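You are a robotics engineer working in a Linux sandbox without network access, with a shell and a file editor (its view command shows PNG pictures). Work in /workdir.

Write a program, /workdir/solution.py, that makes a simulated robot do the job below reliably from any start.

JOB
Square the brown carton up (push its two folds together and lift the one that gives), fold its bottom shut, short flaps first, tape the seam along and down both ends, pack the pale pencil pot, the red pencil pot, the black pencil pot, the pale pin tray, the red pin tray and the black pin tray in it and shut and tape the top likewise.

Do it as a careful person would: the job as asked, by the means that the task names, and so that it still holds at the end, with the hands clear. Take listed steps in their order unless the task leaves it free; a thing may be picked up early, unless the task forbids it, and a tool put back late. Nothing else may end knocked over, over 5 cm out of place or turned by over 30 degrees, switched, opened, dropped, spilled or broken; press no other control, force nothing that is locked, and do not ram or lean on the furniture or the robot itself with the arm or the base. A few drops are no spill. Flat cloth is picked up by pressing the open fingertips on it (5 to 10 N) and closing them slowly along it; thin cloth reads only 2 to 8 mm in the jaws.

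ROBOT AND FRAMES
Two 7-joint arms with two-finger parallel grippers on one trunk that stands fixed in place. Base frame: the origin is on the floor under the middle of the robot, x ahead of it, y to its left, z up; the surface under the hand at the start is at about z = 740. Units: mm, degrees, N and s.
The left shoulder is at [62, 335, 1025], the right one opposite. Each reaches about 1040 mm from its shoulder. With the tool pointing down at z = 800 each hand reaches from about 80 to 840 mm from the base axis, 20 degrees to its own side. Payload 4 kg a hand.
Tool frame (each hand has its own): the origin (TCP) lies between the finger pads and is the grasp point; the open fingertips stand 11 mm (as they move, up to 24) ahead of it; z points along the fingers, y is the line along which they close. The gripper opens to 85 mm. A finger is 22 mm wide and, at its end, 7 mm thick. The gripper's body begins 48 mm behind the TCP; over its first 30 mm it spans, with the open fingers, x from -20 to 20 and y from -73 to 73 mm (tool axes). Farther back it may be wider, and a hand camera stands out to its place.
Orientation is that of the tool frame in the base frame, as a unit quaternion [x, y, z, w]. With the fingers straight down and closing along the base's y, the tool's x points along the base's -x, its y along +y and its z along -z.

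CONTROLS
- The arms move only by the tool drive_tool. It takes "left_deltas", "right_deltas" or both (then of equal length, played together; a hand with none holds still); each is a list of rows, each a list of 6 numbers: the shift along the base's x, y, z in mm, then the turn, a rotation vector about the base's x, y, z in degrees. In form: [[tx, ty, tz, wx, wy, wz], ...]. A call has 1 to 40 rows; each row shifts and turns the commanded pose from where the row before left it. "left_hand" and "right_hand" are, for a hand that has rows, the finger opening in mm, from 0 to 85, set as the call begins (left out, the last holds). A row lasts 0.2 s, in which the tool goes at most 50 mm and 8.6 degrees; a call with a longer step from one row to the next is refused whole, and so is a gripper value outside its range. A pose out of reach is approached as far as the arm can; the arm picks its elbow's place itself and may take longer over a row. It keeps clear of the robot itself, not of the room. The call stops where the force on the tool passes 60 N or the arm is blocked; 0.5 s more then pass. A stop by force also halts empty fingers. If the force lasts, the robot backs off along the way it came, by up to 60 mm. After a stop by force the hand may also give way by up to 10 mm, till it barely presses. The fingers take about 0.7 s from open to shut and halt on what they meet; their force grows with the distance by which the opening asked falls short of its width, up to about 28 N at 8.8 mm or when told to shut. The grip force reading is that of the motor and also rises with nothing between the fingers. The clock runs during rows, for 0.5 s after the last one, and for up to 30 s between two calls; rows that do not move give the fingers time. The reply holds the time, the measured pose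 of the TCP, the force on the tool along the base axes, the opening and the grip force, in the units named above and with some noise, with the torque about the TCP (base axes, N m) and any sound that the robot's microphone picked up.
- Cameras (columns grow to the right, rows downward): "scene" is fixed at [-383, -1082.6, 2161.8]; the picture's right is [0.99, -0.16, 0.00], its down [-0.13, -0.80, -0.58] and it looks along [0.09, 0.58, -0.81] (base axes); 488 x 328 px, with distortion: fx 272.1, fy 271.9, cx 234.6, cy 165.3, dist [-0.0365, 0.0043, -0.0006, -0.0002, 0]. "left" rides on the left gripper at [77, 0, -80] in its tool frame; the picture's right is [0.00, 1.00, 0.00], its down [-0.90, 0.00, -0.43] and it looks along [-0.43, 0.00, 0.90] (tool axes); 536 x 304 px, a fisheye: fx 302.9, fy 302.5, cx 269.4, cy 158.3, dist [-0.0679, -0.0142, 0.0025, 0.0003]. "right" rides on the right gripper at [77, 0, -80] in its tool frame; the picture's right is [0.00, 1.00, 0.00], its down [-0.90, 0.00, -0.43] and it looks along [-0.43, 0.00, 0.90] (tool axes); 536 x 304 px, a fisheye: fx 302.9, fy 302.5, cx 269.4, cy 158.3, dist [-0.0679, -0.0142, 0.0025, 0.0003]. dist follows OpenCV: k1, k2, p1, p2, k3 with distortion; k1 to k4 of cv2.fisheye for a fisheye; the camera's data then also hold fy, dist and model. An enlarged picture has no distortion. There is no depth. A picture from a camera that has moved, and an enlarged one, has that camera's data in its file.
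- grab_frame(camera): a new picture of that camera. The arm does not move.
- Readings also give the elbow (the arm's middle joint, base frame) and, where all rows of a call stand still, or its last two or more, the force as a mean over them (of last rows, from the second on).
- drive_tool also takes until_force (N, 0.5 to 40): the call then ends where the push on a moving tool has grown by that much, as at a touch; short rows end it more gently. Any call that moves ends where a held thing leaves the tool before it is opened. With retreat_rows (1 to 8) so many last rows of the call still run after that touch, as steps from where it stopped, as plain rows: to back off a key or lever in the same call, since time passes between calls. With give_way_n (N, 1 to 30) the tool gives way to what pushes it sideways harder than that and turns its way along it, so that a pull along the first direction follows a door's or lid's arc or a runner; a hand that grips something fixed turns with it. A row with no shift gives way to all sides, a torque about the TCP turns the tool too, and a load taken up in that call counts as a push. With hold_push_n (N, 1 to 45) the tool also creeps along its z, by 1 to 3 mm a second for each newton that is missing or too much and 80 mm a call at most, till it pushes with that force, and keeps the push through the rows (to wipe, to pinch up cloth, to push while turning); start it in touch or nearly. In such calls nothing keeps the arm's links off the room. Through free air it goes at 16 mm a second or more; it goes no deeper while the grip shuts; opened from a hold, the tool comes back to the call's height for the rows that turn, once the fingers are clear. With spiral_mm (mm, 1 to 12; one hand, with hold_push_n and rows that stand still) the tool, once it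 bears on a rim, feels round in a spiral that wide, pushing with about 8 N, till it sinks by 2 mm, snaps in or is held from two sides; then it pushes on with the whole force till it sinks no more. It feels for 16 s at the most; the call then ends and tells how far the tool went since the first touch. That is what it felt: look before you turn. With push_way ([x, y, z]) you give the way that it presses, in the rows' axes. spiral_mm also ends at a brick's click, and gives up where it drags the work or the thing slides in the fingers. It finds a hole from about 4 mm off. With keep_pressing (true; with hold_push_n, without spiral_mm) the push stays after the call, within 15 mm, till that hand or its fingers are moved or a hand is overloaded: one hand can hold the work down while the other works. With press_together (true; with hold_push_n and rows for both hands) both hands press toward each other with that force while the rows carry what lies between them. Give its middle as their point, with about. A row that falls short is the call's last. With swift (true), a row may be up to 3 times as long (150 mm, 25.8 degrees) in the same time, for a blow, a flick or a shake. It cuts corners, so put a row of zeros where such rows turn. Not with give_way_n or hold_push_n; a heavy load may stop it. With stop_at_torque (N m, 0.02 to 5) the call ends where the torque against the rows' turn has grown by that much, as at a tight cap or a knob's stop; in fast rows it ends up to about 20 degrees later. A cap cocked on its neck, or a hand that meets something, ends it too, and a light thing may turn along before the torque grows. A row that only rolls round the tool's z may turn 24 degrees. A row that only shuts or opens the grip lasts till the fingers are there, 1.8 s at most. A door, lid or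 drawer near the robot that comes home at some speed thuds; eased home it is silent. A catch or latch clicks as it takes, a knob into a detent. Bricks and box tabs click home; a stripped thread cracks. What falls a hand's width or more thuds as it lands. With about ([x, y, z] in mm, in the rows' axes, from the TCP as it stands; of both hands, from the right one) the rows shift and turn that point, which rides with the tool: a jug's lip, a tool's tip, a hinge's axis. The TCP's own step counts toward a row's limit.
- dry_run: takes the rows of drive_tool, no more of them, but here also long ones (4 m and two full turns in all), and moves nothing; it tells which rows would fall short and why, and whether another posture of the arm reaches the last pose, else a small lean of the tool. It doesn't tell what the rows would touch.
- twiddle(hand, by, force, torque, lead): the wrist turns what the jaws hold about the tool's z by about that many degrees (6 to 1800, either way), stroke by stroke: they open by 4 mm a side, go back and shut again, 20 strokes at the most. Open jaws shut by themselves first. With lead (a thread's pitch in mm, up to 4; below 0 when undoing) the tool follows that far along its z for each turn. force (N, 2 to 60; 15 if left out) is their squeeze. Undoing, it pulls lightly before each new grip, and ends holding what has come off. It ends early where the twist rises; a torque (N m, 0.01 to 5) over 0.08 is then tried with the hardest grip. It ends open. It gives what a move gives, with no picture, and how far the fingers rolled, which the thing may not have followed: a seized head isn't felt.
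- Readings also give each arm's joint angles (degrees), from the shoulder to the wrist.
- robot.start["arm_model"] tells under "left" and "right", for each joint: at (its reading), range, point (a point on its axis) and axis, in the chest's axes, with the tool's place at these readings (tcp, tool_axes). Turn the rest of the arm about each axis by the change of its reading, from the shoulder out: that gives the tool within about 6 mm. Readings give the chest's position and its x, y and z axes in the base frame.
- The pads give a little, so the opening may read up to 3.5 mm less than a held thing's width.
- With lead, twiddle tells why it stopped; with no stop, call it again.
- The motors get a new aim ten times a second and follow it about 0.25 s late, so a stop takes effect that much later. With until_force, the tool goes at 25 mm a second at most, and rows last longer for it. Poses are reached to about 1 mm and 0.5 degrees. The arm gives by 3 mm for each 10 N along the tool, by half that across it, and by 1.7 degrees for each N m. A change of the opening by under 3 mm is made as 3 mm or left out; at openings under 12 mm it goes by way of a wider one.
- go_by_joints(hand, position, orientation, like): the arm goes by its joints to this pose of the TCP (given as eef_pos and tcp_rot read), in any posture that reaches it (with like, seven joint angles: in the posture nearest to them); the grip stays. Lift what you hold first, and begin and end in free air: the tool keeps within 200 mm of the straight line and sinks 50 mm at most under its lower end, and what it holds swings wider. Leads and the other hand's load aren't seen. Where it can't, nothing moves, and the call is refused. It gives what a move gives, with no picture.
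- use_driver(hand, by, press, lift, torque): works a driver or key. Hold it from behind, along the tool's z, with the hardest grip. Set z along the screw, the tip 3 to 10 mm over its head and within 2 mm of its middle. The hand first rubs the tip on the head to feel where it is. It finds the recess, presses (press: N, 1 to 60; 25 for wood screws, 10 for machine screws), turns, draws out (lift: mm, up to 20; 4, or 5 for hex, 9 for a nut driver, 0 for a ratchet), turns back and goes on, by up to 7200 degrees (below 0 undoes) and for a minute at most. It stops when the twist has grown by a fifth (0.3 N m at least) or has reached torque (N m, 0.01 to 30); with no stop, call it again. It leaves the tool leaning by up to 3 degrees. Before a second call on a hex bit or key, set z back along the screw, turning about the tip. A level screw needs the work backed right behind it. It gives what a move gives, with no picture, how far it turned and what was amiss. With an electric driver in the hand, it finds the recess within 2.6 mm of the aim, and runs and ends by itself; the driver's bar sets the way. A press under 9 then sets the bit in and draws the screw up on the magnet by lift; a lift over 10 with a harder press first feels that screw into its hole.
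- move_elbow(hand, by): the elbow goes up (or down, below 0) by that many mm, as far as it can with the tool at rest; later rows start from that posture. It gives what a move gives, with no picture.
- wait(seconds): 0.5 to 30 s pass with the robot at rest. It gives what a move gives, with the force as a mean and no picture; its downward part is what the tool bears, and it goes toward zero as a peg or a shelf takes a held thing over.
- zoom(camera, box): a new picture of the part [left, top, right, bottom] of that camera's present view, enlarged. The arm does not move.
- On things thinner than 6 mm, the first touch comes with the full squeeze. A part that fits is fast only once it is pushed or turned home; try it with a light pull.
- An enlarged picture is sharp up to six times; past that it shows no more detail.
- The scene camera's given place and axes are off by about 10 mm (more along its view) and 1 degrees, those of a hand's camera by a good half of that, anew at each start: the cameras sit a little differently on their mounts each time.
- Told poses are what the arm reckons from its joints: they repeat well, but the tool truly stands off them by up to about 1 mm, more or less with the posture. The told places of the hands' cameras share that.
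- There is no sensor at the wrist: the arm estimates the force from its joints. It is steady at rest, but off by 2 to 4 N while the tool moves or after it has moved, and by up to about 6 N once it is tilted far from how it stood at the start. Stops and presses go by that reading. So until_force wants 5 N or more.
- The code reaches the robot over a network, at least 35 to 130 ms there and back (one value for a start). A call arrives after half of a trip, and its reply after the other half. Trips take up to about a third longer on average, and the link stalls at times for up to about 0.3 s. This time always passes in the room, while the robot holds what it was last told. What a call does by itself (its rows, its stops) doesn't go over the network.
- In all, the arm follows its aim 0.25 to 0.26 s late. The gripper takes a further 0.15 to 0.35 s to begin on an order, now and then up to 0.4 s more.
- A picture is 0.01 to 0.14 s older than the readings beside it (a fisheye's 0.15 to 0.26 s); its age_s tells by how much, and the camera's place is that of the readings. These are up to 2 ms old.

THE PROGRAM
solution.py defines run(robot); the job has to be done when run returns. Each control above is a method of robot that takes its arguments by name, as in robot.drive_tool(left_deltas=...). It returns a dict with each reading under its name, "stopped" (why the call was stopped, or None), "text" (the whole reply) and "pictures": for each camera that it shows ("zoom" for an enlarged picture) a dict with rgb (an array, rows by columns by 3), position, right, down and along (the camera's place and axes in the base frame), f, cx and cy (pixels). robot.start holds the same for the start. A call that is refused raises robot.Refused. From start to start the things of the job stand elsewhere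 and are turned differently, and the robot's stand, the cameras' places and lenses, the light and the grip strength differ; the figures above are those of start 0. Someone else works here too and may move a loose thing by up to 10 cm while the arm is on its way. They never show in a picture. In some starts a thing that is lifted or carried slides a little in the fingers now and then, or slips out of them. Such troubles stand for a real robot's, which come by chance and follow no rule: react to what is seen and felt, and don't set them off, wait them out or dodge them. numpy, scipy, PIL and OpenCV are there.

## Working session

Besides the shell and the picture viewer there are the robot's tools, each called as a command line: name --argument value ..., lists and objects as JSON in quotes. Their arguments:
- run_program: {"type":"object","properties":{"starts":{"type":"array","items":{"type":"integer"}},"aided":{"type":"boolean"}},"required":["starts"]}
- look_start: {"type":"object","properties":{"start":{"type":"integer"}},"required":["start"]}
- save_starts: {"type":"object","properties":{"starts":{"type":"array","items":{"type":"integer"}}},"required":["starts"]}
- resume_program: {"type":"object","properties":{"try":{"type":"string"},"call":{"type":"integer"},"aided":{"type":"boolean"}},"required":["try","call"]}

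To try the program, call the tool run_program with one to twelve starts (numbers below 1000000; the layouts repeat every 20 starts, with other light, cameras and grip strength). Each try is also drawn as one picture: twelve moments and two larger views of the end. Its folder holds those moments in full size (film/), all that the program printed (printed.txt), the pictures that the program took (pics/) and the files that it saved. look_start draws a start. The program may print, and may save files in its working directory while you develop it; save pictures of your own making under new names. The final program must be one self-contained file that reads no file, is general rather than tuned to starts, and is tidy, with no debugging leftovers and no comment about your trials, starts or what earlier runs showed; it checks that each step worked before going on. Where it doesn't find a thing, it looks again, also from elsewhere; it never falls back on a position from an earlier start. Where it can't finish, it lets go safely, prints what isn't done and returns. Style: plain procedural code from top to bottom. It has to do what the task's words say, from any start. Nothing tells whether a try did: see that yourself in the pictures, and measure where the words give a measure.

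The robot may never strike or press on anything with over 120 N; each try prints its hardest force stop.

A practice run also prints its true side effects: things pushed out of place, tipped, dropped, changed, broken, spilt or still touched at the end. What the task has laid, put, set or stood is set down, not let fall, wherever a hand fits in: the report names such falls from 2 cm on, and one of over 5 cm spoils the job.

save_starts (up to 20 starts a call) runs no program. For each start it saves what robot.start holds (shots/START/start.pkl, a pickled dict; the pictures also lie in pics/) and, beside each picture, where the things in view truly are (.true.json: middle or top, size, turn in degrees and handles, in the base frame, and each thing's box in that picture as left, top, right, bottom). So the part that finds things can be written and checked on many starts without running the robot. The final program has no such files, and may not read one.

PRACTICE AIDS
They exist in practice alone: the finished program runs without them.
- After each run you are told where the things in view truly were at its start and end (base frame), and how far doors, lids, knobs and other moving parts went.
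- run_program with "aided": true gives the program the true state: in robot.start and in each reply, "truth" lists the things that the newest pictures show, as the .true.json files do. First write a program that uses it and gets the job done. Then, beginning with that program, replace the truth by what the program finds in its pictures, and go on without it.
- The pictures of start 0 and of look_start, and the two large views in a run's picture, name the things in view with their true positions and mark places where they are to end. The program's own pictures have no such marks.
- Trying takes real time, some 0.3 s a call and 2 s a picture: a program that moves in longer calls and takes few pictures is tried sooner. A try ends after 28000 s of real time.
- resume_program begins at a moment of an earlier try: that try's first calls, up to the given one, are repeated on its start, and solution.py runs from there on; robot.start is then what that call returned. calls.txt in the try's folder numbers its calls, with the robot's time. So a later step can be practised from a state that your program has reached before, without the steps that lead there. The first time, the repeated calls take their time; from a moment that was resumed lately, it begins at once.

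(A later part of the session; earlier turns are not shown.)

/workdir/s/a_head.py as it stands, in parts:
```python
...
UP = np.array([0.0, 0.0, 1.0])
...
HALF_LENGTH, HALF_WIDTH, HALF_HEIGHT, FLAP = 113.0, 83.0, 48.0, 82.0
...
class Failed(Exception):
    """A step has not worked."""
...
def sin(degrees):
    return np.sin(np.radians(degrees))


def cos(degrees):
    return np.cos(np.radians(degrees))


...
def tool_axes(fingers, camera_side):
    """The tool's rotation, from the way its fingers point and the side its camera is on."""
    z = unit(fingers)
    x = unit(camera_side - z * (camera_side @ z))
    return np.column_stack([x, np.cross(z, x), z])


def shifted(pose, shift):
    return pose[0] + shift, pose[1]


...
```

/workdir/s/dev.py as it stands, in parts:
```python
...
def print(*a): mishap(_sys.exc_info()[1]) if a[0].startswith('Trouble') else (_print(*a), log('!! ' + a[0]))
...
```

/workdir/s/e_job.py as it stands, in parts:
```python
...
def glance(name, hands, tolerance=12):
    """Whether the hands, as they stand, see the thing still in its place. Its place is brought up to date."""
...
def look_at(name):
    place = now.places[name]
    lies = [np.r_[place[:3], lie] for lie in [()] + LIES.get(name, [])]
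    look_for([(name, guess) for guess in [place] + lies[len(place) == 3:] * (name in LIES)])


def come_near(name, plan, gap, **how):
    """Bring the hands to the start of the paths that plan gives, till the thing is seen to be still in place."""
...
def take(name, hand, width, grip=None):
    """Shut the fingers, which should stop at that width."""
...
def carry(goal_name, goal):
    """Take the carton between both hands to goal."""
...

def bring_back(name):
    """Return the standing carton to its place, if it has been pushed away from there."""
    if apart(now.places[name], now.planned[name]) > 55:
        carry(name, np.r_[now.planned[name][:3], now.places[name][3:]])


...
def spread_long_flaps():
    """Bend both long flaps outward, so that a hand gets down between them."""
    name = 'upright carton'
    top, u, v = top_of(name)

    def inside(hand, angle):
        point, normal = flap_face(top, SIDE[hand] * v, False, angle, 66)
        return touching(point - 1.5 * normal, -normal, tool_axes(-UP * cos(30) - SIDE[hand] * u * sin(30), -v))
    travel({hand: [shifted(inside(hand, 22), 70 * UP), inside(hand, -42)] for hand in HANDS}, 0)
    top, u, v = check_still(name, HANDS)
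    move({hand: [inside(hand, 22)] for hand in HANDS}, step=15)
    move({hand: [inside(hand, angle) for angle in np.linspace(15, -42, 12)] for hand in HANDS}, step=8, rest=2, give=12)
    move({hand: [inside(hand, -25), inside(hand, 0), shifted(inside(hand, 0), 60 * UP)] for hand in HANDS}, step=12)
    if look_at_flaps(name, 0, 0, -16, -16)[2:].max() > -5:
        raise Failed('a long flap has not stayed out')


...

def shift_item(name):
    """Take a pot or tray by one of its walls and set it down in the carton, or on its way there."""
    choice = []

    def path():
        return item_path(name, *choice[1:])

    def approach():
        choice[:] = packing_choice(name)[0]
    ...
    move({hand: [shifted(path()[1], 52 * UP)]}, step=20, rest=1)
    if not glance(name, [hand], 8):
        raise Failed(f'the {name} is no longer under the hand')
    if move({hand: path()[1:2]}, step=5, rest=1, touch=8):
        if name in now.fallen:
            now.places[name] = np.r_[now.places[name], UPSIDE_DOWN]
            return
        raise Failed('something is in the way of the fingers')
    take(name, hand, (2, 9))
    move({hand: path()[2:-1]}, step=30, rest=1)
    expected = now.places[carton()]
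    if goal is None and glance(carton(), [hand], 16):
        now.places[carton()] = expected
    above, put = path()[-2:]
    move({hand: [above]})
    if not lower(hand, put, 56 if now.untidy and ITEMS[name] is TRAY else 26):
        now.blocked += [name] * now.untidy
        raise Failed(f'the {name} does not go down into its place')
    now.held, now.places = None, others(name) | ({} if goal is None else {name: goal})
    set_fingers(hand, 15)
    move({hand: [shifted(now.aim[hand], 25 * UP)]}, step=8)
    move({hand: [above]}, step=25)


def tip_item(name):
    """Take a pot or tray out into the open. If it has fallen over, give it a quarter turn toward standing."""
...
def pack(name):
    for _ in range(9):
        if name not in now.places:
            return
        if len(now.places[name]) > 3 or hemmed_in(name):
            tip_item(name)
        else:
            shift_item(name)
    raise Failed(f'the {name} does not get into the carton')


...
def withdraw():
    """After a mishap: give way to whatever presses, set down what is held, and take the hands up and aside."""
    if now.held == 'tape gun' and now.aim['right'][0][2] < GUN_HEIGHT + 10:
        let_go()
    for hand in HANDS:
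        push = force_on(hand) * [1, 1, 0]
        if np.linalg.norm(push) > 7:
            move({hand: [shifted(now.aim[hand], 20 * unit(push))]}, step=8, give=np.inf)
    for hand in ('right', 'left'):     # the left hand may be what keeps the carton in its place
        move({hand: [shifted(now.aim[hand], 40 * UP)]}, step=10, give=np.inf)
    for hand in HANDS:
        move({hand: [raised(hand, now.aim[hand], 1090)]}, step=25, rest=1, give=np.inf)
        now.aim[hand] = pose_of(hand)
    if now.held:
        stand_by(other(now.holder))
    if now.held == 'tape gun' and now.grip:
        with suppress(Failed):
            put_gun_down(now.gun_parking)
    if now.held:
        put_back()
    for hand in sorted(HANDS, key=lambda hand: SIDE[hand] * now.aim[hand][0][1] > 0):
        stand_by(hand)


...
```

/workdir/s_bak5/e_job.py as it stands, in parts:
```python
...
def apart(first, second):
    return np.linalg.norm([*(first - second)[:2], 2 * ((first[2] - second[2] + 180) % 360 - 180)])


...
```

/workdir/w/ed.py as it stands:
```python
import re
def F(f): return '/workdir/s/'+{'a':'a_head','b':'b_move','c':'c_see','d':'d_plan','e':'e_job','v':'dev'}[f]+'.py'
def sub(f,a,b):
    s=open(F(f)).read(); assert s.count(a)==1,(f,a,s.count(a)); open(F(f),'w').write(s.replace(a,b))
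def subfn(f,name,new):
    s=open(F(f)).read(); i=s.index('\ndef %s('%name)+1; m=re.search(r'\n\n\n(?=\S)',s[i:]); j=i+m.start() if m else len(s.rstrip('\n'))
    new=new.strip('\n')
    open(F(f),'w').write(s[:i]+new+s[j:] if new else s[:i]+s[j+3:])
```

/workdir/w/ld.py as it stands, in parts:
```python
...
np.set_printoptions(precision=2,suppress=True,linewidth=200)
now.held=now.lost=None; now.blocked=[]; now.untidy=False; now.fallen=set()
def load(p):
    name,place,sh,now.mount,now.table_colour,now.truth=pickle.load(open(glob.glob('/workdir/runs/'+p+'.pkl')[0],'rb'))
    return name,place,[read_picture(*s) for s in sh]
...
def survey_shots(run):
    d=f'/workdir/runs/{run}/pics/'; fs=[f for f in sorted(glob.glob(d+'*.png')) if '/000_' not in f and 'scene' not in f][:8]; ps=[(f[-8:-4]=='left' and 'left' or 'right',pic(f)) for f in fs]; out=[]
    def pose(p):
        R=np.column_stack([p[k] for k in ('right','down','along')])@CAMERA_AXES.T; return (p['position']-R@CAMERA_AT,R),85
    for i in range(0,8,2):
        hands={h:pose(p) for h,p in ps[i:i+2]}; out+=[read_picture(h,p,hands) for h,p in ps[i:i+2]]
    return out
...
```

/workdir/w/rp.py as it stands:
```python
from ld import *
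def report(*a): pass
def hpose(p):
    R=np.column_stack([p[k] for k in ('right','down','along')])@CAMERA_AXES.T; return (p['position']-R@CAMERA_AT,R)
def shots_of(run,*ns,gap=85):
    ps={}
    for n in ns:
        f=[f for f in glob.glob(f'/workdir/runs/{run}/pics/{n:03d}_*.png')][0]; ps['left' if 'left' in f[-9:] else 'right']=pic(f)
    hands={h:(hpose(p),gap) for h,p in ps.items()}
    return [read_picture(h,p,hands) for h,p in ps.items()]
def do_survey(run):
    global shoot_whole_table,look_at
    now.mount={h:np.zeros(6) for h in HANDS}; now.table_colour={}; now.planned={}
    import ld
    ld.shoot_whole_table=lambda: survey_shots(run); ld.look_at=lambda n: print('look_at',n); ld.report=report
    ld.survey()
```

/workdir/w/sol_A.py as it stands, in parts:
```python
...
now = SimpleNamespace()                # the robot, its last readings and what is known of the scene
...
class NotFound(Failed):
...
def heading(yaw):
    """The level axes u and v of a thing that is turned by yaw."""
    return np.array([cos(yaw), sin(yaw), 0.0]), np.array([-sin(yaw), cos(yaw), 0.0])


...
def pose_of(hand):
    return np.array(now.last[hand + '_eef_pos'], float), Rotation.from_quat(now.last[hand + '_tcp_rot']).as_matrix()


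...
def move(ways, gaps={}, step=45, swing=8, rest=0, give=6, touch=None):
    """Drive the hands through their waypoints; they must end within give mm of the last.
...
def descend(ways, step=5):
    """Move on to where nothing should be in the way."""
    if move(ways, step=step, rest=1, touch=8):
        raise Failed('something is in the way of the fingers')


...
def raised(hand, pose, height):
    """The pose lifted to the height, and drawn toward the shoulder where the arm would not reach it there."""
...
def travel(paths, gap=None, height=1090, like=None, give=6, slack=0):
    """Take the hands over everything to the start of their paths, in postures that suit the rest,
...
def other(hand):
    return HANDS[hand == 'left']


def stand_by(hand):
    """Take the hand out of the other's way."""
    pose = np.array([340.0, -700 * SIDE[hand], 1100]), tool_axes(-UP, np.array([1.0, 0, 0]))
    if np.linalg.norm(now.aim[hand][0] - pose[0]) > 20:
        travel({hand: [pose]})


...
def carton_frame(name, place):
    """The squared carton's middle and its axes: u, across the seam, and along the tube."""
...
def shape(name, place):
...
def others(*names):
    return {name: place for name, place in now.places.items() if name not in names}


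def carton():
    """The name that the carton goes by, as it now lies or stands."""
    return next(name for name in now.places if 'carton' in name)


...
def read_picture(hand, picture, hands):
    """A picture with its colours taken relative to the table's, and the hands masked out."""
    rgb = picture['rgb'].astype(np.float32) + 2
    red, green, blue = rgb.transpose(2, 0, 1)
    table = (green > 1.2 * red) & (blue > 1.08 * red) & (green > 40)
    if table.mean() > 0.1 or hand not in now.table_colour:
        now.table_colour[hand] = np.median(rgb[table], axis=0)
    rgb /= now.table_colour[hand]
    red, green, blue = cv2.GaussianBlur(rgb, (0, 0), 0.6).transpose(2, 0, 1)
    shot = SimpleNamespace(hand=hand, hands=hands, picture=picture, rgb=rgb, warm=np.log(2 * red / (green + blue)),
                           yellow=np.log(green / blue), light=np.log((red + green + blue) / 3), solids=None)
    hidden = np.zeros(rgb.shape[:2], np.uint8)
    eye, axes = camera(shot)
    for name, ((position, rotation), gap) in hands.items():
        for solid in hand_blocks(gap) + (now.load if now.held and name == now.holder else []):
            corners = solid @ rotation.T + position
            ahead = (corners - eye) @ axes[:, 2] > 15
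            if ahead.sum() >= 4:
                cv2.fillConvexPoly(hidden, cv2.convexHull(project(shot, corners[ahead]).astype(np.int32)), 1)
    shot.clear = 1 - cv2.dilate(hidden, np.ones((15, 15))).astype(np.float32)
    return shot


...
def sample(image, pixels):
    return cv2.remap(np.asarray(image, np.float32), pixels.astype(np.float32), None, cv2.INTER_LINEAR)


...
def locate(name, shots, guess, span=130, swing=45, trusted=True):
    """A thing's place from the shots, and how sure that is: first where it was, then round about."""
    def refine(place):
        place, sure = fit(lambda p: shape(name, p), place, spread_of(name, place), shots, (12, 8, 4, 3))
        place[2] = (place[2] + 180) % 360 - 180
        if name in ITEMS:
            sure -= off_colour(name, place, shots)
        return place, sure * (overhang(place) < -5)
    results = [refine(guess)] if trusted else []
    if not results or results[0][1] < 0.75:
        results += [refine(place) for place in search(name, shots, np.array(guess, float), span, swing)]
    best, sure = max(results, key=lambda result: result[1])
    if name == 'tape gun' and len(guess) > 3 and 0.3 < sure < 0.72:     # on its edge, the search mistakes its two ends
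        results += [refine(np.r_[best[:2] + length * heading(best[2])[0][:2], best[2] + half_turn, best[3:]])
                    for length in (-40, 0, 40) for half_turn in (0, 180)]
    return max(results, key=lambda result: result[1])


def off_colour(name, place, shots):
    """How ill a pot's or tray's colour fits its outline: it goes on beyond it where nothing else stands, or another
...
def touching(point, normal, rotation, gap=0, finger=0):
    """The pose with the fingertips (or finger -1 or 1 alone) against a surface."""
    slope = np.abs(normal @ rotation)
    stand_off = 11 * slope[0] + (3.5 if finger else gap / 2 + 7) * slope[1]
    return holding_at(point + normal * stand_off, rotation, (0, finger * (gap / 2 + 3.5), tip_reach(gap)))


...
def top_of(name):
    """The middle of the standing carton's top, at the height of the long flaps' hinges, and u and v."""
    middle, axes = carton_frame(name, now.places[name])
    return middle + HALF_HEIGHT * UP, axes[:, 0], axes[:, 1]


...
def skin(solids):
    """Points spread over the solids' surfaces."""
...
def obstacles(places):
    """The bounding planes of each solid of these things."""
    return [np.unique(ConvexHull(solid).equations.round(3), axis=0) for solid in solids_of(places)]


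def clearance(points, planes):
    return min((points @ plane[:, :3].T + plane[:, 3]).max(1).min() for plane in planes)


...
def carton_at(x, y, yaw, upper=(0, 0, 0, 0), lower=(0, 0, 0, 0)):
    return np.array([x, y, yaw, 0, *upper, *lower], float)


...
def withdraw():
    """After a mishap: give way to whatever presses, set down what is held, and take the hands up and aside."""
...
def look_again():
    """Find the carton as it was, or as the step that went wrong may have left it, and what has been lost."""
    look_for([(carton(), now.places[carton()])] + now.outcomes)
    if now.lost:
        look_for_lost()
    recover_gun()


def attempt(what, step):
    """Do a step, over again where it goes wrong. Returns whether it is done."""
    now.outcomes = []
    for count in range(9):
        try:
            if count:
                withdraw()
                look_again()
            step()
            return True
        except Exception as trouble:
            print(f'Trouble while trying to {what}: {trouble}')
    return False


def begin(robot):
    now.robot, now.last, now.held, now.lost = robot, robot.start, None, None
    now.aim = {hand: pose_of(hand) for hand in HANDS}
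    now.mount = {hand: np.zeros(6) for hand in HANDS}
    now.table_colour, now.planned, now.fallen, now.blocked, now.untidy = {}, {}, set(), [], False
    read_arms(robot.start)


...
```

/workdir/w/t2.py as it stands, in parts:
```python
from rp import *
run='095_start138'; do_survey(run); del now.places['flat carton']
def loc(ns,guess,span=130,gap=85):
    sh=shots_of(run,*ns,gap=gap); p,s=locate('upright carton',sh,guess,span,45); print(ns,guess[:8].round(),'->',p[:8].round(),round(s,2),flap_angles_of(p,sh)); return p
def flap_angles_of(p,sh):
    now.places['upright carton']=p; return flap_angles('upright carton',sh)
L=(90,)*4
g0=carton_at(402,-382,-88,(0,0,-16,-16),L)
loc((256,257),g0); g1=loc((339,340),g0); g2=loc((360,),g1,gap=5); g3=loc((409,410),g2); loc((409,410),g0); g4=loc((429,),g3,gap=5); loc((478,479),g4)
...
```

```bash
cd /workdir; cp -r s s_bak16; cd w; python3 - <<'E'
from ed import *
sub('c',"""    table = (green > 1.2 * red) & (blue > 1.08 * red) & (green > 40)
""","""    tint = now.table_tint.setdefault(hand, np.percentile((green / red)[green > 40], 85))
    table = (green > 0.86 * tint * red) & (green > 40)
""")
sub('c','''    """A picture with its colours taken relative to the table's, and the hands masked out."""''',
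'''    """A picture with its colours taken relative to the table's, and the hands masked out.
    The table is the greenest large thing in each camera's first picture."""''')
sub('e',"""    now.table_colour, now.planned, now.fallen, now.blocked, now.untidy = {}, {}, set(), [], False
""","""    now.table_tint, now.table_colour, now.planned = {}, {}, {}
    now.fallen, now.blocked, now.untidy = set(), [], False
""")
sub('c',"""                    for length in (-40, 0, 40) for half_turn in (0, 180)]
""","""                    for length in (-40, 0, 40) for half_turn in (0, 180)]
    if name == 'upright carton' and guess[6:8].max() < 30 and 0.3 < sure < 0.9:     # a shift may pass for a lean of its flaps
        results += [refine(np.r_[best[:2] + length * heading(best[2])[1][:2], best[2], guess[3:]])
                    for length in (-40, -20, 20, 40)]
""")
sub('e',"""            if count:
                withdraw()
                look_again()
""","""            if count and step is not survey:
                withdraw()
                look_again()
""")
E
sed -i 's/^now.held=now.lost=None;/now.table_tint={}; now.held=now.lost=None;/; s/^    name,place,sh,now.mount/    now.table_tint={}\n    name,place,sh,now.mount/' ld.py
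sed -i 's/now.table_colour={}; now.planned/now.table_tint={}; now.table_colour={}; now.planned/' rp.py
export OMP_NUM_THREADS=1; time python3 t2.py | tail -n +2; python3 - <<'E'
from rp import *
do_survey('095_start139'); print(now.places, now.table_colour, now.table_tint, now.mount)
sh=survey_shots('095_start139')
for n,p in now.places.items(): print(n, round(locate(n,sh,p)[1],2))
E
```

```text
(339, 340) [ 402. -382.  -88.    0.    0.    0.  -16.  -16.] -> [ 404. -383.  -88.    0.    1.    2.  -10.  -15.] 0.94 [ -2  -2 -17 -17]
(360,) [ 404. -383.  -88.    0.    1.    2.  -10.  -15.] -> [ 411. -446.  -77.   -0.    3.    5.  -11.  -15.] 0.91 [ 88   5 -14   4]
(409, 410) [ 411. -446.  -77.   -0.    3.    5.  -11.  -15.] -> [ 440. -535.  -64.   -0.    1.    3.  -15.  -16.] 0.92 [ -1  -1 -15 -16]
(409, 410) [ 402. -382.  -88.    0.    0.    0.  -16.  -16.] -> [ 440. -535.  -64.   -0.    2.    1.  -14.  -16.] 0.93 [ -1  -1 -15 -16]
(429,) [ 440. -535.  -64.   -0.    1.    3.  -15.  -16.] -> [ 441. -535.  -64.    0.    1.    4.  -25.  -17.] 0.95 [ 88   3 -16 -17]
(478, 479) [ 441. -535.  -64.    0.    1.    4.  -25.  -17.] -> [ 440. -533.  -64.    0.    3.    2.  -15.  -15.] 0.98 [  0  -1 -16 -16]
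(409, 410) [ 420. -470.  -70.    0.    0.    0.  -16.  -16.] -> [ 440. -535.  -64.   -0.    2.    1.  -14.  -16.] 0.93 [ -1  -1 -15 -16]
(478, 479) [ 420. -470.  -70.    0.    0.    0.  -16.  -16.] -> [ 440. -533.  -64.    0.    3.    2.  -15.  -15.] 0.97 [  0  -1 -16 -16]
(429,) [ 420. -470.  -70.    0.    0.    0.  -16.  -16.] -> [ 584. -635. -108.   -0.   -0.    2.  -50.  -16.] 0.73 [ 88  88 -26  57]
(409, 410) [ 470. -520.  -64.    0.    0.    0.  -16.  -16.] -> [ 440. -535.  -64.    0.    1.    3.  -15.  -16.] 0.93 [ -1  -1 -15 -16]
(478, 479) [ 470. -520.  -64.    0.    0.    0.  -16.  -16.] -> [ 440. -533.  -64.    0.    3.    2.  -15.  -15.] 0.98 [  0  -1 -16 -16]
(429,) [ 470. -520.  -64.    0.    0.    0.  -16.  -16.] -> [ 441. -535.  -64.    0.    1.    4.  -25.  -17.] 0.94 [ 88   3 -16 -17]
(409, 410) [ 410. -550.  -64.    0.    0.    0.  -16.  -16.] -> [ 440. -535.  -64.   -0.    2.    1.  -14.  -16.] 0.93 [ -1  -1 -15 -16]
(478, 479) [ 410. -550.  -64.    0.    0.    0.  -16.  -16.] -> [ 440. -533.  -64.    0.    3.    2.  -15.  -15.] 0.98 [  0  -1 -16 -16]
(429,) [ 410. -550.  -64.    0.    0.    0.  -16.  -16.] -> [ 441. -535.  -64.    0.    1.    4.  -25.  -17.] 0.96 [ 88   3 -16 -17]
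{'flat carton': array([ 377.13, -326.25, -105.59]), 'tape gun': array([ 475.3 , -717.63,   -0.56]), 'leaflet': array([ 682.28, -397.94,  -99.23]), 'pale pencil pot': array([526.53, 189.38, -62.5 ]), 'red pencil pot': array([348.9 ,  60.82,  -3.89]), 'black pencil pot': array([412.35, -35.47,  -5.08]), 'pale pin tray': array([310.51, -55.99,  -5.53]), 'red pin tray': array([488.04,  51.94,  82.82]), 'black pin tray': array([634.76, -64.27, -77.62])} {'left': array([ 92., 123., 105.], dtype=float32), 'right': array([ 98., 118.,  95.], dtype=float32)} {'left': np.float32(1.3578948), 'right': np.float32(1.1349206)} {'left': array([ 4.39, -0.58, -8.12, -0.4 , -0.42,  0.31]), 'right': array([-0.11, -1.56,  8.57, -0.07,  0.03, -0.09])}
flat carton 0.89
tape gun 0.9
leaflet 0.82
pale pencil pot 0.97
red pencil pot 1.0
black pencil pot 0.97
pale pin tray 0.99
red pin tray 0.99
black pin tray 0.98
real	1m9.667s
user	1m8.703s
sys	0m1.491s
```

```bash
cd /workdir/w; cat > t4.py <<'E'
import glob,cv2,numpy as np,random
random.seed(1); out=[]; share=[]; flips=[]
for d in sorted(glob.glob('/workdir/runs/09[25]*/pics')+glob.glob('/workdir/runs/08[78]*/pics'))+glob.glob('/workdir/runs/081_start53/pics'):
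    for h in ('left','right'):
        fs=[f for f in sorted(glob.glob(f'{d}/*_{h}.png')) if '/000_' not in f]
        if not fs: continue
        def rd(f):
            rgb=cv2.imread(f)[::2,::2,::-1].astype(np.float32)+2; return rgb,*rgb.transpose(2,0,1)
        rgb,r,g,b=rd(fs[0]); tint=np.percentile((g/r)[g>40],95)
        for i,f in enumerate(fs[:1]+random.sample(fs,min(len(fs),14))):
            rgb,r,g,b=rd(f); old=(g>1.2*r)&(b>1.08*r)&(g>40); new=(g>0.85*tint*r)&(g>40)
            if i==0: share.append((round(new.mean(),2),round(float(tint/(np.median((g/r)[new]))),3),d[-17:-5],h))
            if old.mean()>0.1 and new.mean()>0.1:
                a,c=np.median(rgb[old],0),np.median(rgb[new],0); out.append((round(float(abs(np.log(a[0]*2/(a[1]+a[2]))-np.log(c[0]*2/(c[1]+c[2])))),3),round(float(abs(np.log(a.sum()/c.sum()))),3),f[14:]))
            elif (old.mean()>0.1)!=(new.mean()>0.1): flips.append((round(old.mean(),2),round(new.mean(),2),f[14:]))
share.sort(); print(share[:5], sorted(s[1] for s in share)[::12])
print(len(out),np.percentile([o[0] for o in out],[50,90,99]),np.percentile([o[1] for o in out],[50,90,99])); print(sorted(out)[-5:]); print(sorted(out,key=lambda o:o[1])[-4:]); print(len(flips),flips[:22])
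E
python3 t4.py
```

```text
[(np.float64(0.16), 1.018, '088_start119', 'right'), (np.float64(0.16), 1.019, '/087_start99', 'right'), (np.float64(0.17), 1.018, '095_start139', 'right'), (np.float64(0.19), 1.021, '087_start102', 'right'), (np.float64(0.19), 1.022, '092_start122', 'right')] [1.018, 1.03, 1.031, 1.033, 1.036, 1.038, 1.04, 1.041, 1.049]
1335 [0.      0.016   0.02866] [0.     0.0076 0.028 ]
[(0.041, 0.119, '092_start131/pics/296_right.png'), (0.043, 0.0, '081_start53/pics/267_left.png'), (0.043, 0.005, '081_start53/pics/017_left.png'), (0.046, 0.006, '081_start53/pics/044_left.png'), (0.051, 0.052, '081_start53/pics/429_left.png')]
[(0.031, 0.049, '081_start53/pics/287_left.png'), (0.051, 0.052, '081_start53/pics/429_left.png'), (0.024, 0.052, '081_start53/pics/177_right.png'), (0.041, 0.119, '092_start131/pics/296_right.png')]
19 [(np.float64(0.1), np.float64(0.11), '087_start100/pics/065_left.png'), (np.float64(0.11), np.float64(0.1), '087_start95/pics/421_left.png'), (np.float64(0.1), np.float64(0.1), '087_start96/pics/216_left.png'), (np.float64(0.1), np.float64(0.11), '088_start111/pics/121_left.png'), (np.float64(0.1), np.float64(0.1), '088_start117/pics/275_left.png'), (np.float64(0.1), np.float64(0.1), '088_start117/pics/074_left.png'), (np.float64(0.1), np.float64(0.1), '092_start122/pics/421_left.png'), (np.float64(0.09), np.float64(0.11), '092_start126/pics/087_left.png'), (np.float64(0.1), np.float64(0.11), '095_start133/pics/227_left.png'), (np.float64(0.1), np.float64(0.1), '095_start136/pics/248_right.png'), (np.float64(0.1), np.float64(0.11), '095_start137/pics/145_right.png'), (np.float64(0.0), np.float64(0.17), '095_start139/pics/007_right.png'), (np.float64(0.0), np.float64(0.17), '095_start139/pics/007_right.png'), (np.float64(0.0), np.float64(0.36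), '095_start139/pics/018_right.png'), (np.float64(0.0), np.float64(0.33), '095_start139/pics/011_right.png'), (np.float64(0.0), np.float64(0.18), '095_start139/pics/014_right.png'), (np.float64(0.08), np.float64(0.19), '081_start53/pics/194_left.png'), (np.float64(0.03), np.float64(0.11), '081_start53/pics/110_left.png'), (np.float64(0.06), np.float64(0.21), '081_start53/pics/146_left.png')]
```

```bash
cd /workdir/w; python3 - <<'E'
from ed import *
sub('c',"np.percentile((green / red)[green > 40], 85))","np.percentile((green / red)[green > 40], 95))")
sub('c',"(green > 0.86 * tint * red)","(green > 0.85 * tint * red)")
sub('c',"""    if name == 'upright carton' and guess[6:8].max() < 30 and 0.3 < sure < 0.9:     # a shift may pass for a lean of its flaps
""","""    if name == 'upright carton' and guess[6:8].max() < 30 and 0.3 < sure < 0.9:     # a shift may pass for leaning flaps
""")
sub('e',"""    take(name, hand, (2, 9))
    move({hand: path()[2:-1]}, step=30, rest=1)
    expected = now.places[carton()]
    if goal is None and glance(carton(), [hand], 16):
        now.places[carton()] = expected
    above, put = path()[-2:]
""","""    take(name, hand, (2, 9))
    move({hand: path()[2:-1]}, step=30, rest=1)
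    if goal is None and not seen_under(hand):
        look_at(carton())
        stand_by(other(hand))
        travel({hand: path()[-2:]}, height=1020)
    above, put = path()[-2:]
""")
sub('e',"""    move({hand: [above]}, step=25)


def tip_item""","""    move({hand: [above]}, step=25, rest=1)
    expected = now.places[carton()]
    if goal is None and not seen_under(hand):
        look_at(carton())
        if apart(now.places[carton()], expected) > 25:
            now.places[name], now.lost, now.lost_at = np.r_[put[0][:2], expected[2]], name, put[0]
            raise Failed(f'the carton has moved, so the {name} may stand beside it')


def tip_item""")
sub('e',"""def shift_item(name):""",'''def seen_under(hand):
    """Whether the hand sees the carton under it, where it was."""
    expected = now.places[carton()]
    still = glance(carton(), [hand], 16)
    now.places[carton()] = expected
    return still


def shift_item(name):''')
sub('e',"""        if name not in now.places:
            return
        if len""","""        if name not in now.places:
            return
        bring_back(carton())
        if len""")
sub('e',"""    name = 'upright carton'
    top, u, v = top_of(name)

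    def inside""","""    name = 'upright carton'
    bring_back(name)
    top, u, v = top_of(name)

    def inside""")
subfn('e','bring_back','''def push_left(name):
    """Push the standing carton along itself, with two fingertips on its right end."""
    def path():
        middle, axes = carton_frame(name, now.places[name])
        u = axes[:, 0]
        pose = touching(middle + HALF_LENGTH * u + 15 * UP, u, tool_axes(-UP * cos(30) - u * sin(30), u), 85)
        return [shifted(pose, off * u + rise * UP) for off, rise in ((45, 110), (30, 0), (-80, 0), (-50, 0), (-35, 110))]
    stand_by('left')
    come_near(name, lambda: {'right': path()}, 85)
    descend({'right': path()[1:2]}, 10)
    move({'right': path()[2:]}, step=6, give=15)
    now.places[name] = np.r_[now.places[name][:2] - 80 * heading(now.places[name][2])[0][:2], now.places[name][2:]]
    look_at(name)


def bring_back(name):
    """Return the standing carton to its place, if it has been pushed away from there and the place is free.
    The nearer that is to the robot, the less the arms can make up for."""
    goal = np.r_[now.planned[name][:3], now.places[name][3:]]
    if clearance(skin(shape(name, goal)[:1]), obstacles(others(name))) < 5:
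        return
    for _ in range(3):
        if now.places[name][1] < -455:
            push_left(name)
    if apart(now.places[name], goal) > np.clip(goal[0] - 340, 20, 55):
        carry(name, goal)
''')
sub('e',"""        move({hand: [raised(hand, now.aim[hand], 1090)]}, step=25, rest=1, give=np.inf)
        now.aim[hand] = pose_of(hand)
""","""        high = raised(hand, now.aim[hand], 1090)
        clear_of_trunk = shifted(high, [max(0, 330 - high[0][0]), 0, 0])
        move({hand: [high, clear_of_trunk]}, step=25, rest=1, give=np.inf)
        now.aim[hand] = pose_of(hand)
""")
E
cat mk.py; cat ../s/dev.py; sed -n '/^STEPS/,$p' ../s/e_job.py; sed -n 8,40p ../s/a_head.py
```

```text
import sys,glob,re,os
# [SNAP=fn,fn] mk.py LAST            : from the start up to step LAST
# mk.py LAST RUN FIRST  : resume from the state that RUN saved before step FIRST
src=''.join(open(f'/workdir/s/{f}.py').read() for f in ('a_head','b_move','c_see','d_plan','e_job','dev'))
last=int(sys.argv[1]); state='';first=0
if len(sys.argv)>2:
    d=glob.glob(f'/workdir/runs/{sys.argv[2]}*')[0]; first=int(sys.argv[3]); t,state=open(f'{d}/state{first:02d}.txt').read().split('\n')
    print(d,'time',t); L=open(d+'/calls.txt').read().splitlines()
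    print('\n'.join(l[:110] for l in L if re.search(r'\b%s\b'%re.escape(t),l[:40])))
snap=[s for s in os.environ.get('SNAP','').split(',') if s]
open('/workdir/solution.py','w').write(src+f'\nSTATE={state!r}\nFIRST={os.environ.get("FIRST",first)}\nLAST={last}\nSNAP={snap!r}\nMISHAPS={os.environ.get("MISHAPS",4)}\nPATCH={os.environ.get("PATCH","")!r}\n')
compile(open('/workdir/solution.py').read(),'s','exec')


import pickle, base64, traceback, time as _time, zlib
np.set_printoptions(precision=1, suppress=True, linewidth=200)
def log(s): open('log.txt', 'a').write(s + '\n')
def truths():
    return {t['name'].replace('brown carton ', '').replace('brown carton', 'carton'): t for t in getattr(now, 'truth', [])}
def report(name, place, sure, shots, solids=None):
    T = truths(); s = ''
    if name in ITEMS or name == 'tape gun':
        t = T.get('red tape gun' if name == 'tape gun' else name)
        if t: per = 90 if 'pot' in name else 360 if 'gun' in name else 180; s = 'err %s' % np.r_[place[:2] - t['centre'][:2], (place[2] - t['yaw'] + per / 2) % per - per / 2]
    elif name in SQUARED:
        ws = [np.array(T[w]['centre']) for w in ('left wall', 'right wall') if w in T]
        if len(ws) == 2: s = 'err %s' % (carton_frame(name, place)[0] - (ws[0] + ws[1]) / 2)
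        s += ' ' + ' '.join(f"{n.replace(' flap','').replace('bottom','B').replace('top','T').replace(' wall','W').replace(' ','')[0]}{n.split()[1][0]}={v['now']:.0f}" for n, v in sorted(T.items(), key=lambda e: e[0].split()[1:2]) if 'now' in v and n not in ('back wall', 'right wall'))
    elif name == 'grip' and 'red tape gun' in T:
        t = T['red tape gun']; p, R = pose_of('right'); g = now.grip[0] + place[:3], spin(place[3:]) @ now.grip[1]; Rg = R @ g[1].T; pg = p - Rg @ g[0]
        s = 'true centre %s handle %s' % (Rg.T @ (t['centre'] - pg), Rg.T @ (t['handles'][0] - pg) - [-93.4, -17, 0])
    elif place is None:
        s = 'F %s %s' % (force_on('left'), force_on('right'))
        N = {t['name']: t for t in now.last.get('truth', [])}
        if name == 'roll' and 'red tape gun' in N and 'brown carton' in N:
            g, c = N['red tape gun'], N['brown carton']; u = top_of(carton())[1]; u = heading(c['yaw'])[0] * np.sign(heading(c['yaw'])[0] @ u)
            d = np.subtract(g['centre'], g['handles'][0]); pitch = np.degrees(np.arctan2(-d[2], d @ u)) + np.degrees(np.arctan2(17, 93.4))
            r = g['centre'] + 141.5 * (u * cos(pitch) - UP * sin(pitch)) - 50.5 * (u * sin(pitch) + UP * cos(pitch)) - np.array(c['centre'])
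            s += ' roller u %.1f z %.1f pitch %.1f' % (r @ u, r[2] - 48, pitch)
    log('  %.0f %s %s %.2f %s' % (now.last['time'], name, '' if place is None else place.round().astype(int) if len(place) > 6 else place, sure, s))
    if shots:
        now.count += 1; ims = []
        for shot in shots:
            im = np.ascontiguousarray(shot.picture['rgb'][:, :, ::-1]); so = solids or shape(name, place)
            w, n = outline(so, shot)
            for q in project(shot, w @ np.vstack(so)): cv2.circle(im, tuple(q.round().astype(int).tolist()), 0, (0, 255, 255), -1)
            ims.append(im)
        cv2.imwrite('v%03d_%s.png' % (now.count, name.replace(' ', '_')), np.hstack(ims))
        pickle.dump((name, place, [(s.hand, s.picture, s.hands) for s in shots], now.mount, now.table_colour, now.truth), open('v%03d.pkl' % now.count, 'wb'))
def shoot(hand):
    r = now.robot.grab_frame(camera=hand)
    if now.truth_time != now.last['time']: now.truth, now.truth_time = [], now.last['time']
    now.truth = now.truth + r.get('truth', [])
    hands = {h: (pose_of(h), gap_of(h)) for h in HANDS}
    shot = read_picture(hand, r['pictures'][hand], hands)
    return shot
KEEP = ('blocked', 'untidy', 'fallen', 'mount', 'table_colour', 'places', 'table_edges', 'gun_home', 'gun_parking', 'held', 'holder', 'taken_at', 'grip', 'load', 'planned', 'packing_place', 'lie')
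def run(robot):
    begin(robot); now.scene = SNAP and robot.grab_frame(camera="scene")["pictures"]["scene"]; now.count = 0; now.truth = []; now.truth_time = -1
    if STATE: now.__dict__.update(pickle.loads(zlib.decompress(base64.b64decode(STATE))))
    exec(PATCH)
    for i, (what, step) in list(enumerate(STEPS))[FIRST:LAST]:
        now.step = i; t0 = _time.process_time(); log('%d %s t %.1f' % (i, what, now.last['time']))
        try:
            if not attempt(what, step): _print('GAVE UP at', i, what); return
        except Exception:
            mishap(_sys.exc_info()[1], True); return
        open('state%02d.txt' % (i + 1), 'w').write('%s\n%s' % (now.last['time'], base64.b64encode(zlib.compress(pickle.dumps({k: getattr(now, k) for k in KEEP if hasattr(now, k)}))).decode()))
    if LAST > 17: withdraw(); _print('DONE', now.last['time'])
import sys as _sys
class Enough(Exception): pass
def mishap(trouble, last=False):
    if trouble is None: return
    tb = traceback.extract_tb(_sys.exc_info()[2]); now.mishaps = getattr(now, 'mishaps', 0) + 1
    s = ' '.join(['%.0f' % now.last['time'], '>'.join('%s:%d' % (f.name, f.lineno) for f in tb[1:] if f.name not in ('attempt', '<lambda>')), str(trouble)[:110], *[l[:150] for l in now.last['text'].split('\n') if 'reach' in l or 'heard' in l]])
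    _print(s); log('!! ' + s)
    if now.mishaps >= MISHAPS and not last: raise Enough()
_print = print
def print(*a): mishap(_sys.exc_info()[1]) if a[0].startswith('Trouble') else (_print(*a), log('!! ' + a[0]))
JOINTS = True
_command = command
DROPS = {}
def inject(control, arguments):
    """Practice only: open the fingers in mid carry, to rehearse the recovery."""
    f = _sys._getframe(3); key = now.holder + '_deltas' if now.held else None
    if control != 'drive_tool' or key not in arguments or f.f_code.co_name not in ('carry_gun', 'shift_item') or len(arguments[key]) < 10 or 'until_force' in arguments: return
    if not hasattr(now, 'rng'): now.rng = np.random.default_rng(int(abs(now.robot.start['left_eef_pos'][0] * 1000 + now.robot.start['right_eef_pos'][1] * 10)) + int(now.robot.start['pictures'].get('scene', {'rgb': np.zeros(1)})['rgb'].sum()))
    tag = now.step; ps = DROPS.get(tag, [])
    if not ps or getattr(now, 'seen_take', None) is now.taken_at: return
    now.seen_take = now.taken_at; p = ps.pop(0)
    if now.rng.random() > p: return
    rows = arguments[key]; gun = now.held == 'tape gun'
    k = int(now.rng.integers(4, min(len(rows) - 2, 30))) if gun else int(now.rng.integers(2, max(3, len(rows) - 5)) if now.rng.random() < 0.5 else now.rng.integers(max(2, len(rows) - 14), len(rows) - 2))
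    _command(control, **{key: rows[:k]}); at = pose_of(now.holder)[0]
    _command(control, **{key: (rows[k:] + [[0] * 6] * 5)[:4], now.holder + '_hand': round(gap_of(now.holder) + 14)})
    _command(control, **{key: [[0] * 6] * 7, now.holder + '_hand': 0})
    log('  INJECT %s row %d of %d at %s' % (now.held, k, len(rows), at.round()))
    return 'left the tool'
def command(control, **arguments):
    if DROPS and (stopped := inject(control, arguments)): return stopped
    try: stopped = _command(control, **arguments)
    except now.robot.Refused as e:
        open('trace.txt', 'a').write('%.1f REFUSED %s %s %s\n' % (now.last['time'], arguments.get('hand'), np.round(arguments.get('like', 0)), str(e)[:60])); raise
    f = _sys._getframe(1)
    while f.f_code.co_name in ('move', 'set_fingers', 'roll', 'command', 'travel', 'descend', 'press', 'change_posture', '<genexpr>'): f = f.f_back
    T = {t['name'].replace('brown carton ', '').replace('brown carton', 'carton'): t for t in now.last.get('truth', [])}
    s = '%.1f %s:%d' % (now.last['time'], f.f_code.co_name, f.f_lineno - f.f_code.co_firstlineno)
    for h in HANDS:
        if h + '_deltas' in arguments or arguments.get('hand') == h or stopped: s += ' %s%s F%s g%.0f' % (h[0].upper(), pose_of(h)[0].round().astype(int), force_on(h).round().astype(int), gap_of(h)) + (' J%s E%s' % (np.round(now.last[h + '_joint angles']).astype(int), np.round(now.last[h + '_elbow']).astype(int)) if JOINTS else '')
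    s += ' |' + ' '.join(f"{n.split()[0][0]}{n.split()[1][0]}={v['now']:.0f}" for n, v in sorted(T.items(), key=lambda e: e[0].split()[1:2]) if 'now' in v and n not in ('back wall', 'right wall'))
    for n in ('carton', now.held and now.held.replace('tape gun', 'red tape gun')):
        if n in T: s += ' %s y%.0f t%.0f' % (np.round(T[n]['centre']).astype(int), T[n]['yaw'], T[n]['tilt'])
    s += ''.join(' ' + l for l in now.last['text'].split('\n') if l.startswith('heard')) + (' STOP ' + stopped[:60] if stopped else '')
    open('trace.txt', 'a').write(' '.join(s.split()) + '\n')
    if f.f_code.co_name in SNAP:
        X = next((np.r_[p[:2], 860] for n, p in now.places.items() if 'carton' in n)); p = now.scene
        d = X - p['position']; x, y, z = d @ p['right'], d @ p['down'], d @ p['along']; u, v = p['cx'] + p['f'] * x / z, p['cy'] + p['f'] * y / z; h = 260 * p['f'] / np.linalg.norm(d)
        r = now.robot.zoom(camera='scene', box=[int(u - h), int(v - h), int(u + h), int(v + h)])
        cv2.imwrite('z%06.1f.png' % now.last['time'], r['pictures']['zoom']['rgb'][:, :, ::-1])
    return stopped
STEPS = [('find the things', survey),
         ('make room for the carton', park_gun),
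         ('square the carton up', square_up),
         ('stand it bottom up', stand_bottom_up),
         ('fold its bottom shut', lambda: fold_flaps('inverted carton')),
         ('tape its bottom', lambda: tape_seam('inverted carton')),
         ('stand it upright', stand_upright),
         ('open its top', spread_long_flaps),
         *[(f'pack the {name}', lambda name=name: pack(name)) for name in ITEMS],
         ('fold its top shut', lambda: fold_flaps('upright carton')),
         ('tape its top', lambda: tape_seam('upright carton')),
         ('put the tape gun back', lambda: bring_gun(home_place()))]


def run(robot):
    begin(robot)
    for done, (what, step) in enumerate(STEPS):
        if not attempt(what, step):
            print('Not done:', '; '.join(what for what, _ in STEPS[done:]))
            break
    with suppress(Failed, robot.Refused):
        withdraw()
from contextlib import suppress
from itertools import product
from types import SimpleNamespace

import cv2
import numpy as np
from scipy.optimize import least_squares
from scipy.spatial import ConvexHull
from scipy.spatial.transform import Rotation

HANDS = ('left', 'right')
SIDE = {'left': -1, 'right': 1}        # the end of the carton, along u, that each hand works at
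UP = np.array([0.0, 0.0, 1.0])
TABLE = 740.0
SHOULDER = {'left': np.array([60.0, 332, 1025]), 'right': np.array([60.0, -332, 1025])}
WRIST, REACH = 310, 715                # the wrist's distance behind the TCP, and at most from the shoulder
TABLE_TOP = np.array([[0, 0, 1, -TABLE]])
MAST = np.array([-60.0, 0.0])          # the post that stands behind and between the arms

POT, TRAY = (52, 52, 70), (80, 52, 34)
ITEMS = {'pale pencil pot': POT, 'red pencil pot': POT, 'black pencil pot': POT,
         'pale pin tray': TRAY, 'red pin tray': TRAY, 'black pin tray': TRAY}

# The carton's outer half sizes, and the length of its flaps.
HALF_LENGTH, HALF_WIDTH, HALF_HEIGHT, FLAP = 113.0, 83.0, 48.0, 82.0
SURE, GLIMPSED = 0.6, 0.4              # the share of an outline that pictures must bear out
STYLES = list(product((58, 48), (25, 40, 55, 70, 85)))   # how a hand may lean and roll on the carton's end
SPREAD = 66                            # the fingers' gap as they press on the carton's end
SQUARED = ('lying carton', 'inverted carton', 'upright carton')

# The tape gun's own frame: x from the handle to the nose, z along the roll's axle.
GUN_HEIGHT = TABLE + 29
ROLLER = np.array([141.5, -50.5, 0.0])
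```

```bash
cd /workdir/w; python3 - <<'E'
from ed import *
subfn('e','bring_back','''def bring_back(name):
    """Return the standing carton to its place, if it has been pushed away from there. The nearer that is to the
    robot, the less the arms can make up for. Far to the right, the left hand does not get at the carton."""
    goal = np.r_[now.planned[name][:3], now.places[name][3:]]
    for _ in range(4):
        if apart(now.places[name], goal) < np.clip(goal[0] - 340, 12, 55):
            return
        if now.places[name][1] > RIGHTMOST:
            return carry(name, goal)
        push_left(name)
''')
sub('e',"""        bring_back(carton())
        if len""","""        if len""")
sub('e',"""    bring_back(name)
    top, u, v = top_of(name)

    def inside""","""    if now.places[name][0] < 345 or now.places[name][1] < RIGHTMOST:
        bring_back(name)
    top, u, v = top_of(name)

    def inside""")
sub('a',"""SQUARED = (""","""RIGHTMOST = -440                       # the least y at which both hands can work at the standing carton
SQUARED = (""")
sub('v',"'mount', 'table_colour',","'mount', 'table_colour', 'table_tint',") 
E
grep -n "grab_frame" ../runs/095_start138/calls.txt | tail -18 | cut -c1-60 | tr '\n' ';'
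cat > mkstate.py <<'E'
from rp import *
import sys,os
run='095_start138'; do_survey(run)
gun=now.places['tape gun']; now.places={'leaflet':now.places['leaflet'],'tape gun':gun,'upright carton':carton_at(438,-533,-64,(0,0,-16,-16),(90,)*4)}
g,s=locate('tape gun',shots_of(run,571,572),gun,200,60); print(gun,g,s); now.places['tape gun']=g; now.gun_parking=g
now.planned={'upright carton':carton_at(400,-380,-90,lower=(90,)*4)}
KEEP=('mount','table_colour','table_tint','places','table_edges','gun_home','gun_parking','planned')
os.makedirs('/workdir/runs/x138',exist_ok=True); open('/workdir/runs/x138/calls.txt','w')
open('/workdir/runs/x138/state14.txt','w').write('0\n'+base64.b64encode(zlib.compress(pickle.dumps({k:getattr(now,k) for k in KEEP}))).decode())
E
OMP_NUM_THREADS=1 python3 mkstate.py; MISHAPS=3 python3 mk.py 18 x138 14
```

```text
479:479 1240.1 s grab_frame;483:483 1252.7 s grab_frame;513:513 1337.3 s grab_frame;514:514 1337.5 s grab_frame;538:538 1414.1 s grab_frame;539:539 1414.2 s grab_frame;561:561 1484.5 s grab_frame;562:562 1484.6 s grab_frame;584:584 1545.8 s grab_frame;585:585 1546.0 s grab_frame;607:607 1614.9 s grab_frame;608:608 1615.0 s grab_frame;630:630 1677.8 s grab_frame;631:631 1677.9 s grab_frame;654:654 1741.4 s grab_frame;655:655 1741.6 s grab_frame;679:679 1816.5 s grab_frame;680:680 1816.6 s grab_frame;[ 616.63 -676.96  -16.62] [ 615.34 -715.38   -0.91] 0.8737864077669902
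/workdir/runs/x138 time 0
```

resume_program --try "095_start138" --call 514 --aided true

```text
start 138: the program ran to its end; ended at 1440 s after 58 calls; force stops 0; side effects: none; picture: runs/097_start138/film.png
truly, at the start (base frame, mm): brown carton middle [448.0, -280.0, 742.0], turned -71.0 degrees; pale pencil pot middle [447.0, 100.0, 775.0], turned -102.0 degrees; brown carton inside top [408.0, -294.0, 823.0], turned -71.0 degrees; red pencil pot middle [367.0, -93.0, 775.0], turned 169.0 degrees; black pencil pot middle [351.0, 47.0, 775.0], turned 20.0 degrees; pale pin tray middle [590.0, 93.0, 757.0], turned 57.0 degrees; red pin tray middle [460.0, -11.0, 757.0], turned 166.0 degrees; black pin tray middle [627.0, -114.0, 757.0], turned -147.0 degrees; brown carton back wall middle [501.0, -430.0, 751.0], turned to 178.0 degrees (shut 90.0, open 0.0); brown carton back bottom flap middle [417.0, -460.0, 751.0], turned to 0.0 degrees (shut 90.0, open 0.0); brown carton back top flap middle [584.0, -401.0, 751.0], turned to 0.0 degrees (shut 90.0, open 0.0); brown carton front bottom flap middle [364.0, -309.0, 742.0], turned to 0.0 degrees (shut 90.0, open 0.0); brown carton left wall middle [438.0, -251.0, 748.0], turned to 2.0 degrees (shut 90.0, open 0.0); brown carton left bottom flap middle [358.0, -279.0, 748.0], turned to 0.0 degrees (shut 90.0, open 0.0); brown carton front top flap middle [532.0, -250.0, 742.0], turned to 0.0 degrees (shut 90.0, open 0.0); brown carton left top flap middle [518.0, -223.0, 748.0], turned to 0.0 degrees (shut 90.0, open 0.0)
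truly, at the end (base frame, mm): brown carton middle [512.0, -497.0, 790.0], turned -64.0 degrees; pale pencil pot middle [450.0, -455.0, 782.0], turned -64.0 degrees; brown carton inside top [438.0, -533.0, 748.0], turned -64.0 degrees; red pencil pot middle [476.0, -504.0, 780.0], turned 26.0 degrees; black pencil pot middle [505.0, -571.0, 782.0], turned 26.0 degrees; pale pin tray middle [384.0, -489.0, 764.0], turned -154.0 degrees; red pin tray middle [408.0, -542.0, 761.0], turned -154.0 degrees; black pin tray middle [438.0, -604.0, 764.0], turned -154.0 degrees; brown carton right top flap middle [486.0, -634.0, 875.0], turned to -0.0 degrees (shut 90.0, open 0.0); brown carton back top flap middle [354.0, -573.0, 877.0], turned to -16.2 degrees (shut 90.0, open 0.0); brown carton front top flap middle [522.0, -492.0, 877.0], turned to -16.8 degrees (shut 90.0, open 0.0); brown carton right wall middle [486.0, -634.0, 790.0], turned to 89.9 degrees (shut 90.0, open 0.0); brown carton left top flap middle [390.0, -433.0, 875.0], turned to 1.4 degrees (shut 90.0, open 0.0); brown carton back wall middle [364.0, -568.0, 790.0], turned to 90.1 degrees (shut 90.0, open 0.0); peen hammer middle [378.0, 562.0, 788.0], turned -90.0 degrees; brown carton right bottom flap middle [469.0, -597.0, 746.0], turned to 89.7 degrees (shut 90.0, open 0.0)
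truly, parts that move: brown carton back wall turns from 90 (shut) to 0 (open) degrees: 178 at the start, 45.9 to 178 on the way, 90.1 at the end; brown carton back bottom flap turns from 90 (shut) to 0 (open) degrees: 0 at the start, -2.7 to 90.3 on the way, 89.9 at the end; brown carton back top flap turns from 90 (shut) to 0 (open) degrees: 0 at the start, -38 to 2.6 on the way, -16.2 at the end; brown carton front bottom flap turns from 90 (shut) to 0 (open) degrees: 0 at the start, 0 to 90.5 on the way, 89.9 at the end; brown carton left wall turns from 90 (shut) to 0 (open) degrees: 2 at the start, 2 to 134.1 on the way, 89.9 at the end; brown carton left bottom flap turns from 90 (shut) to 0 (open) degrees: 0 at the start, 0 to 93.8 on the way, 89.7 at the end; brown carton front top flap turns from 90 (shut) to 0 (open) degrees: 0 at the start, -39.1 to 2.7 on the way, -16.8 at the end; brown carton left top flap turns from 90 (shut) to 0 (open) degrees: 0 at the start, 0 to 3.7 on the way, 1.4 at the end
1353 fold_flaps:1710>bring_back:1691>push_left:1675>come_near:1397>travel:373>travel:368>move:309 the right hand did not get where it should right hand out of reach, approached as far as the arm can: row 1 (row 1: joint 6, 7 at its end (1 is at the shoulder); short by 2.0 mm and 4.0 degrees
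1396 fold_flaps:1710>bring_back:1691>push_left:1675>come_near:1397>travel:373>travel:368>move:309 the right hand did not get where it should right hand out of reach, approached as far as the arm can: row 1 (row 1: joint 6, 7 at its end (1 is at the shoulder); short by 2.0 mm and 4.0 degrees
1440 fold_flaps:1710>bring_back:1691>push_left:1675>come_near:1397>travel:373>travel:368>move:309 the right hand did not get where it should right hand out of reach, approached as far as the arm can: row 1 (row 1: joint 6, 7 at its end (1 is at the shoulder); short by 2.0 mm and 4.0 degrees
1440 print:2156>mishap:2154  right hand out of reach, approached as far as the arm can: row 1 (row 1: joint 6, 7 at its end (1 is at the shoulder); short by 2.0 mm and 4.0 degrees
```

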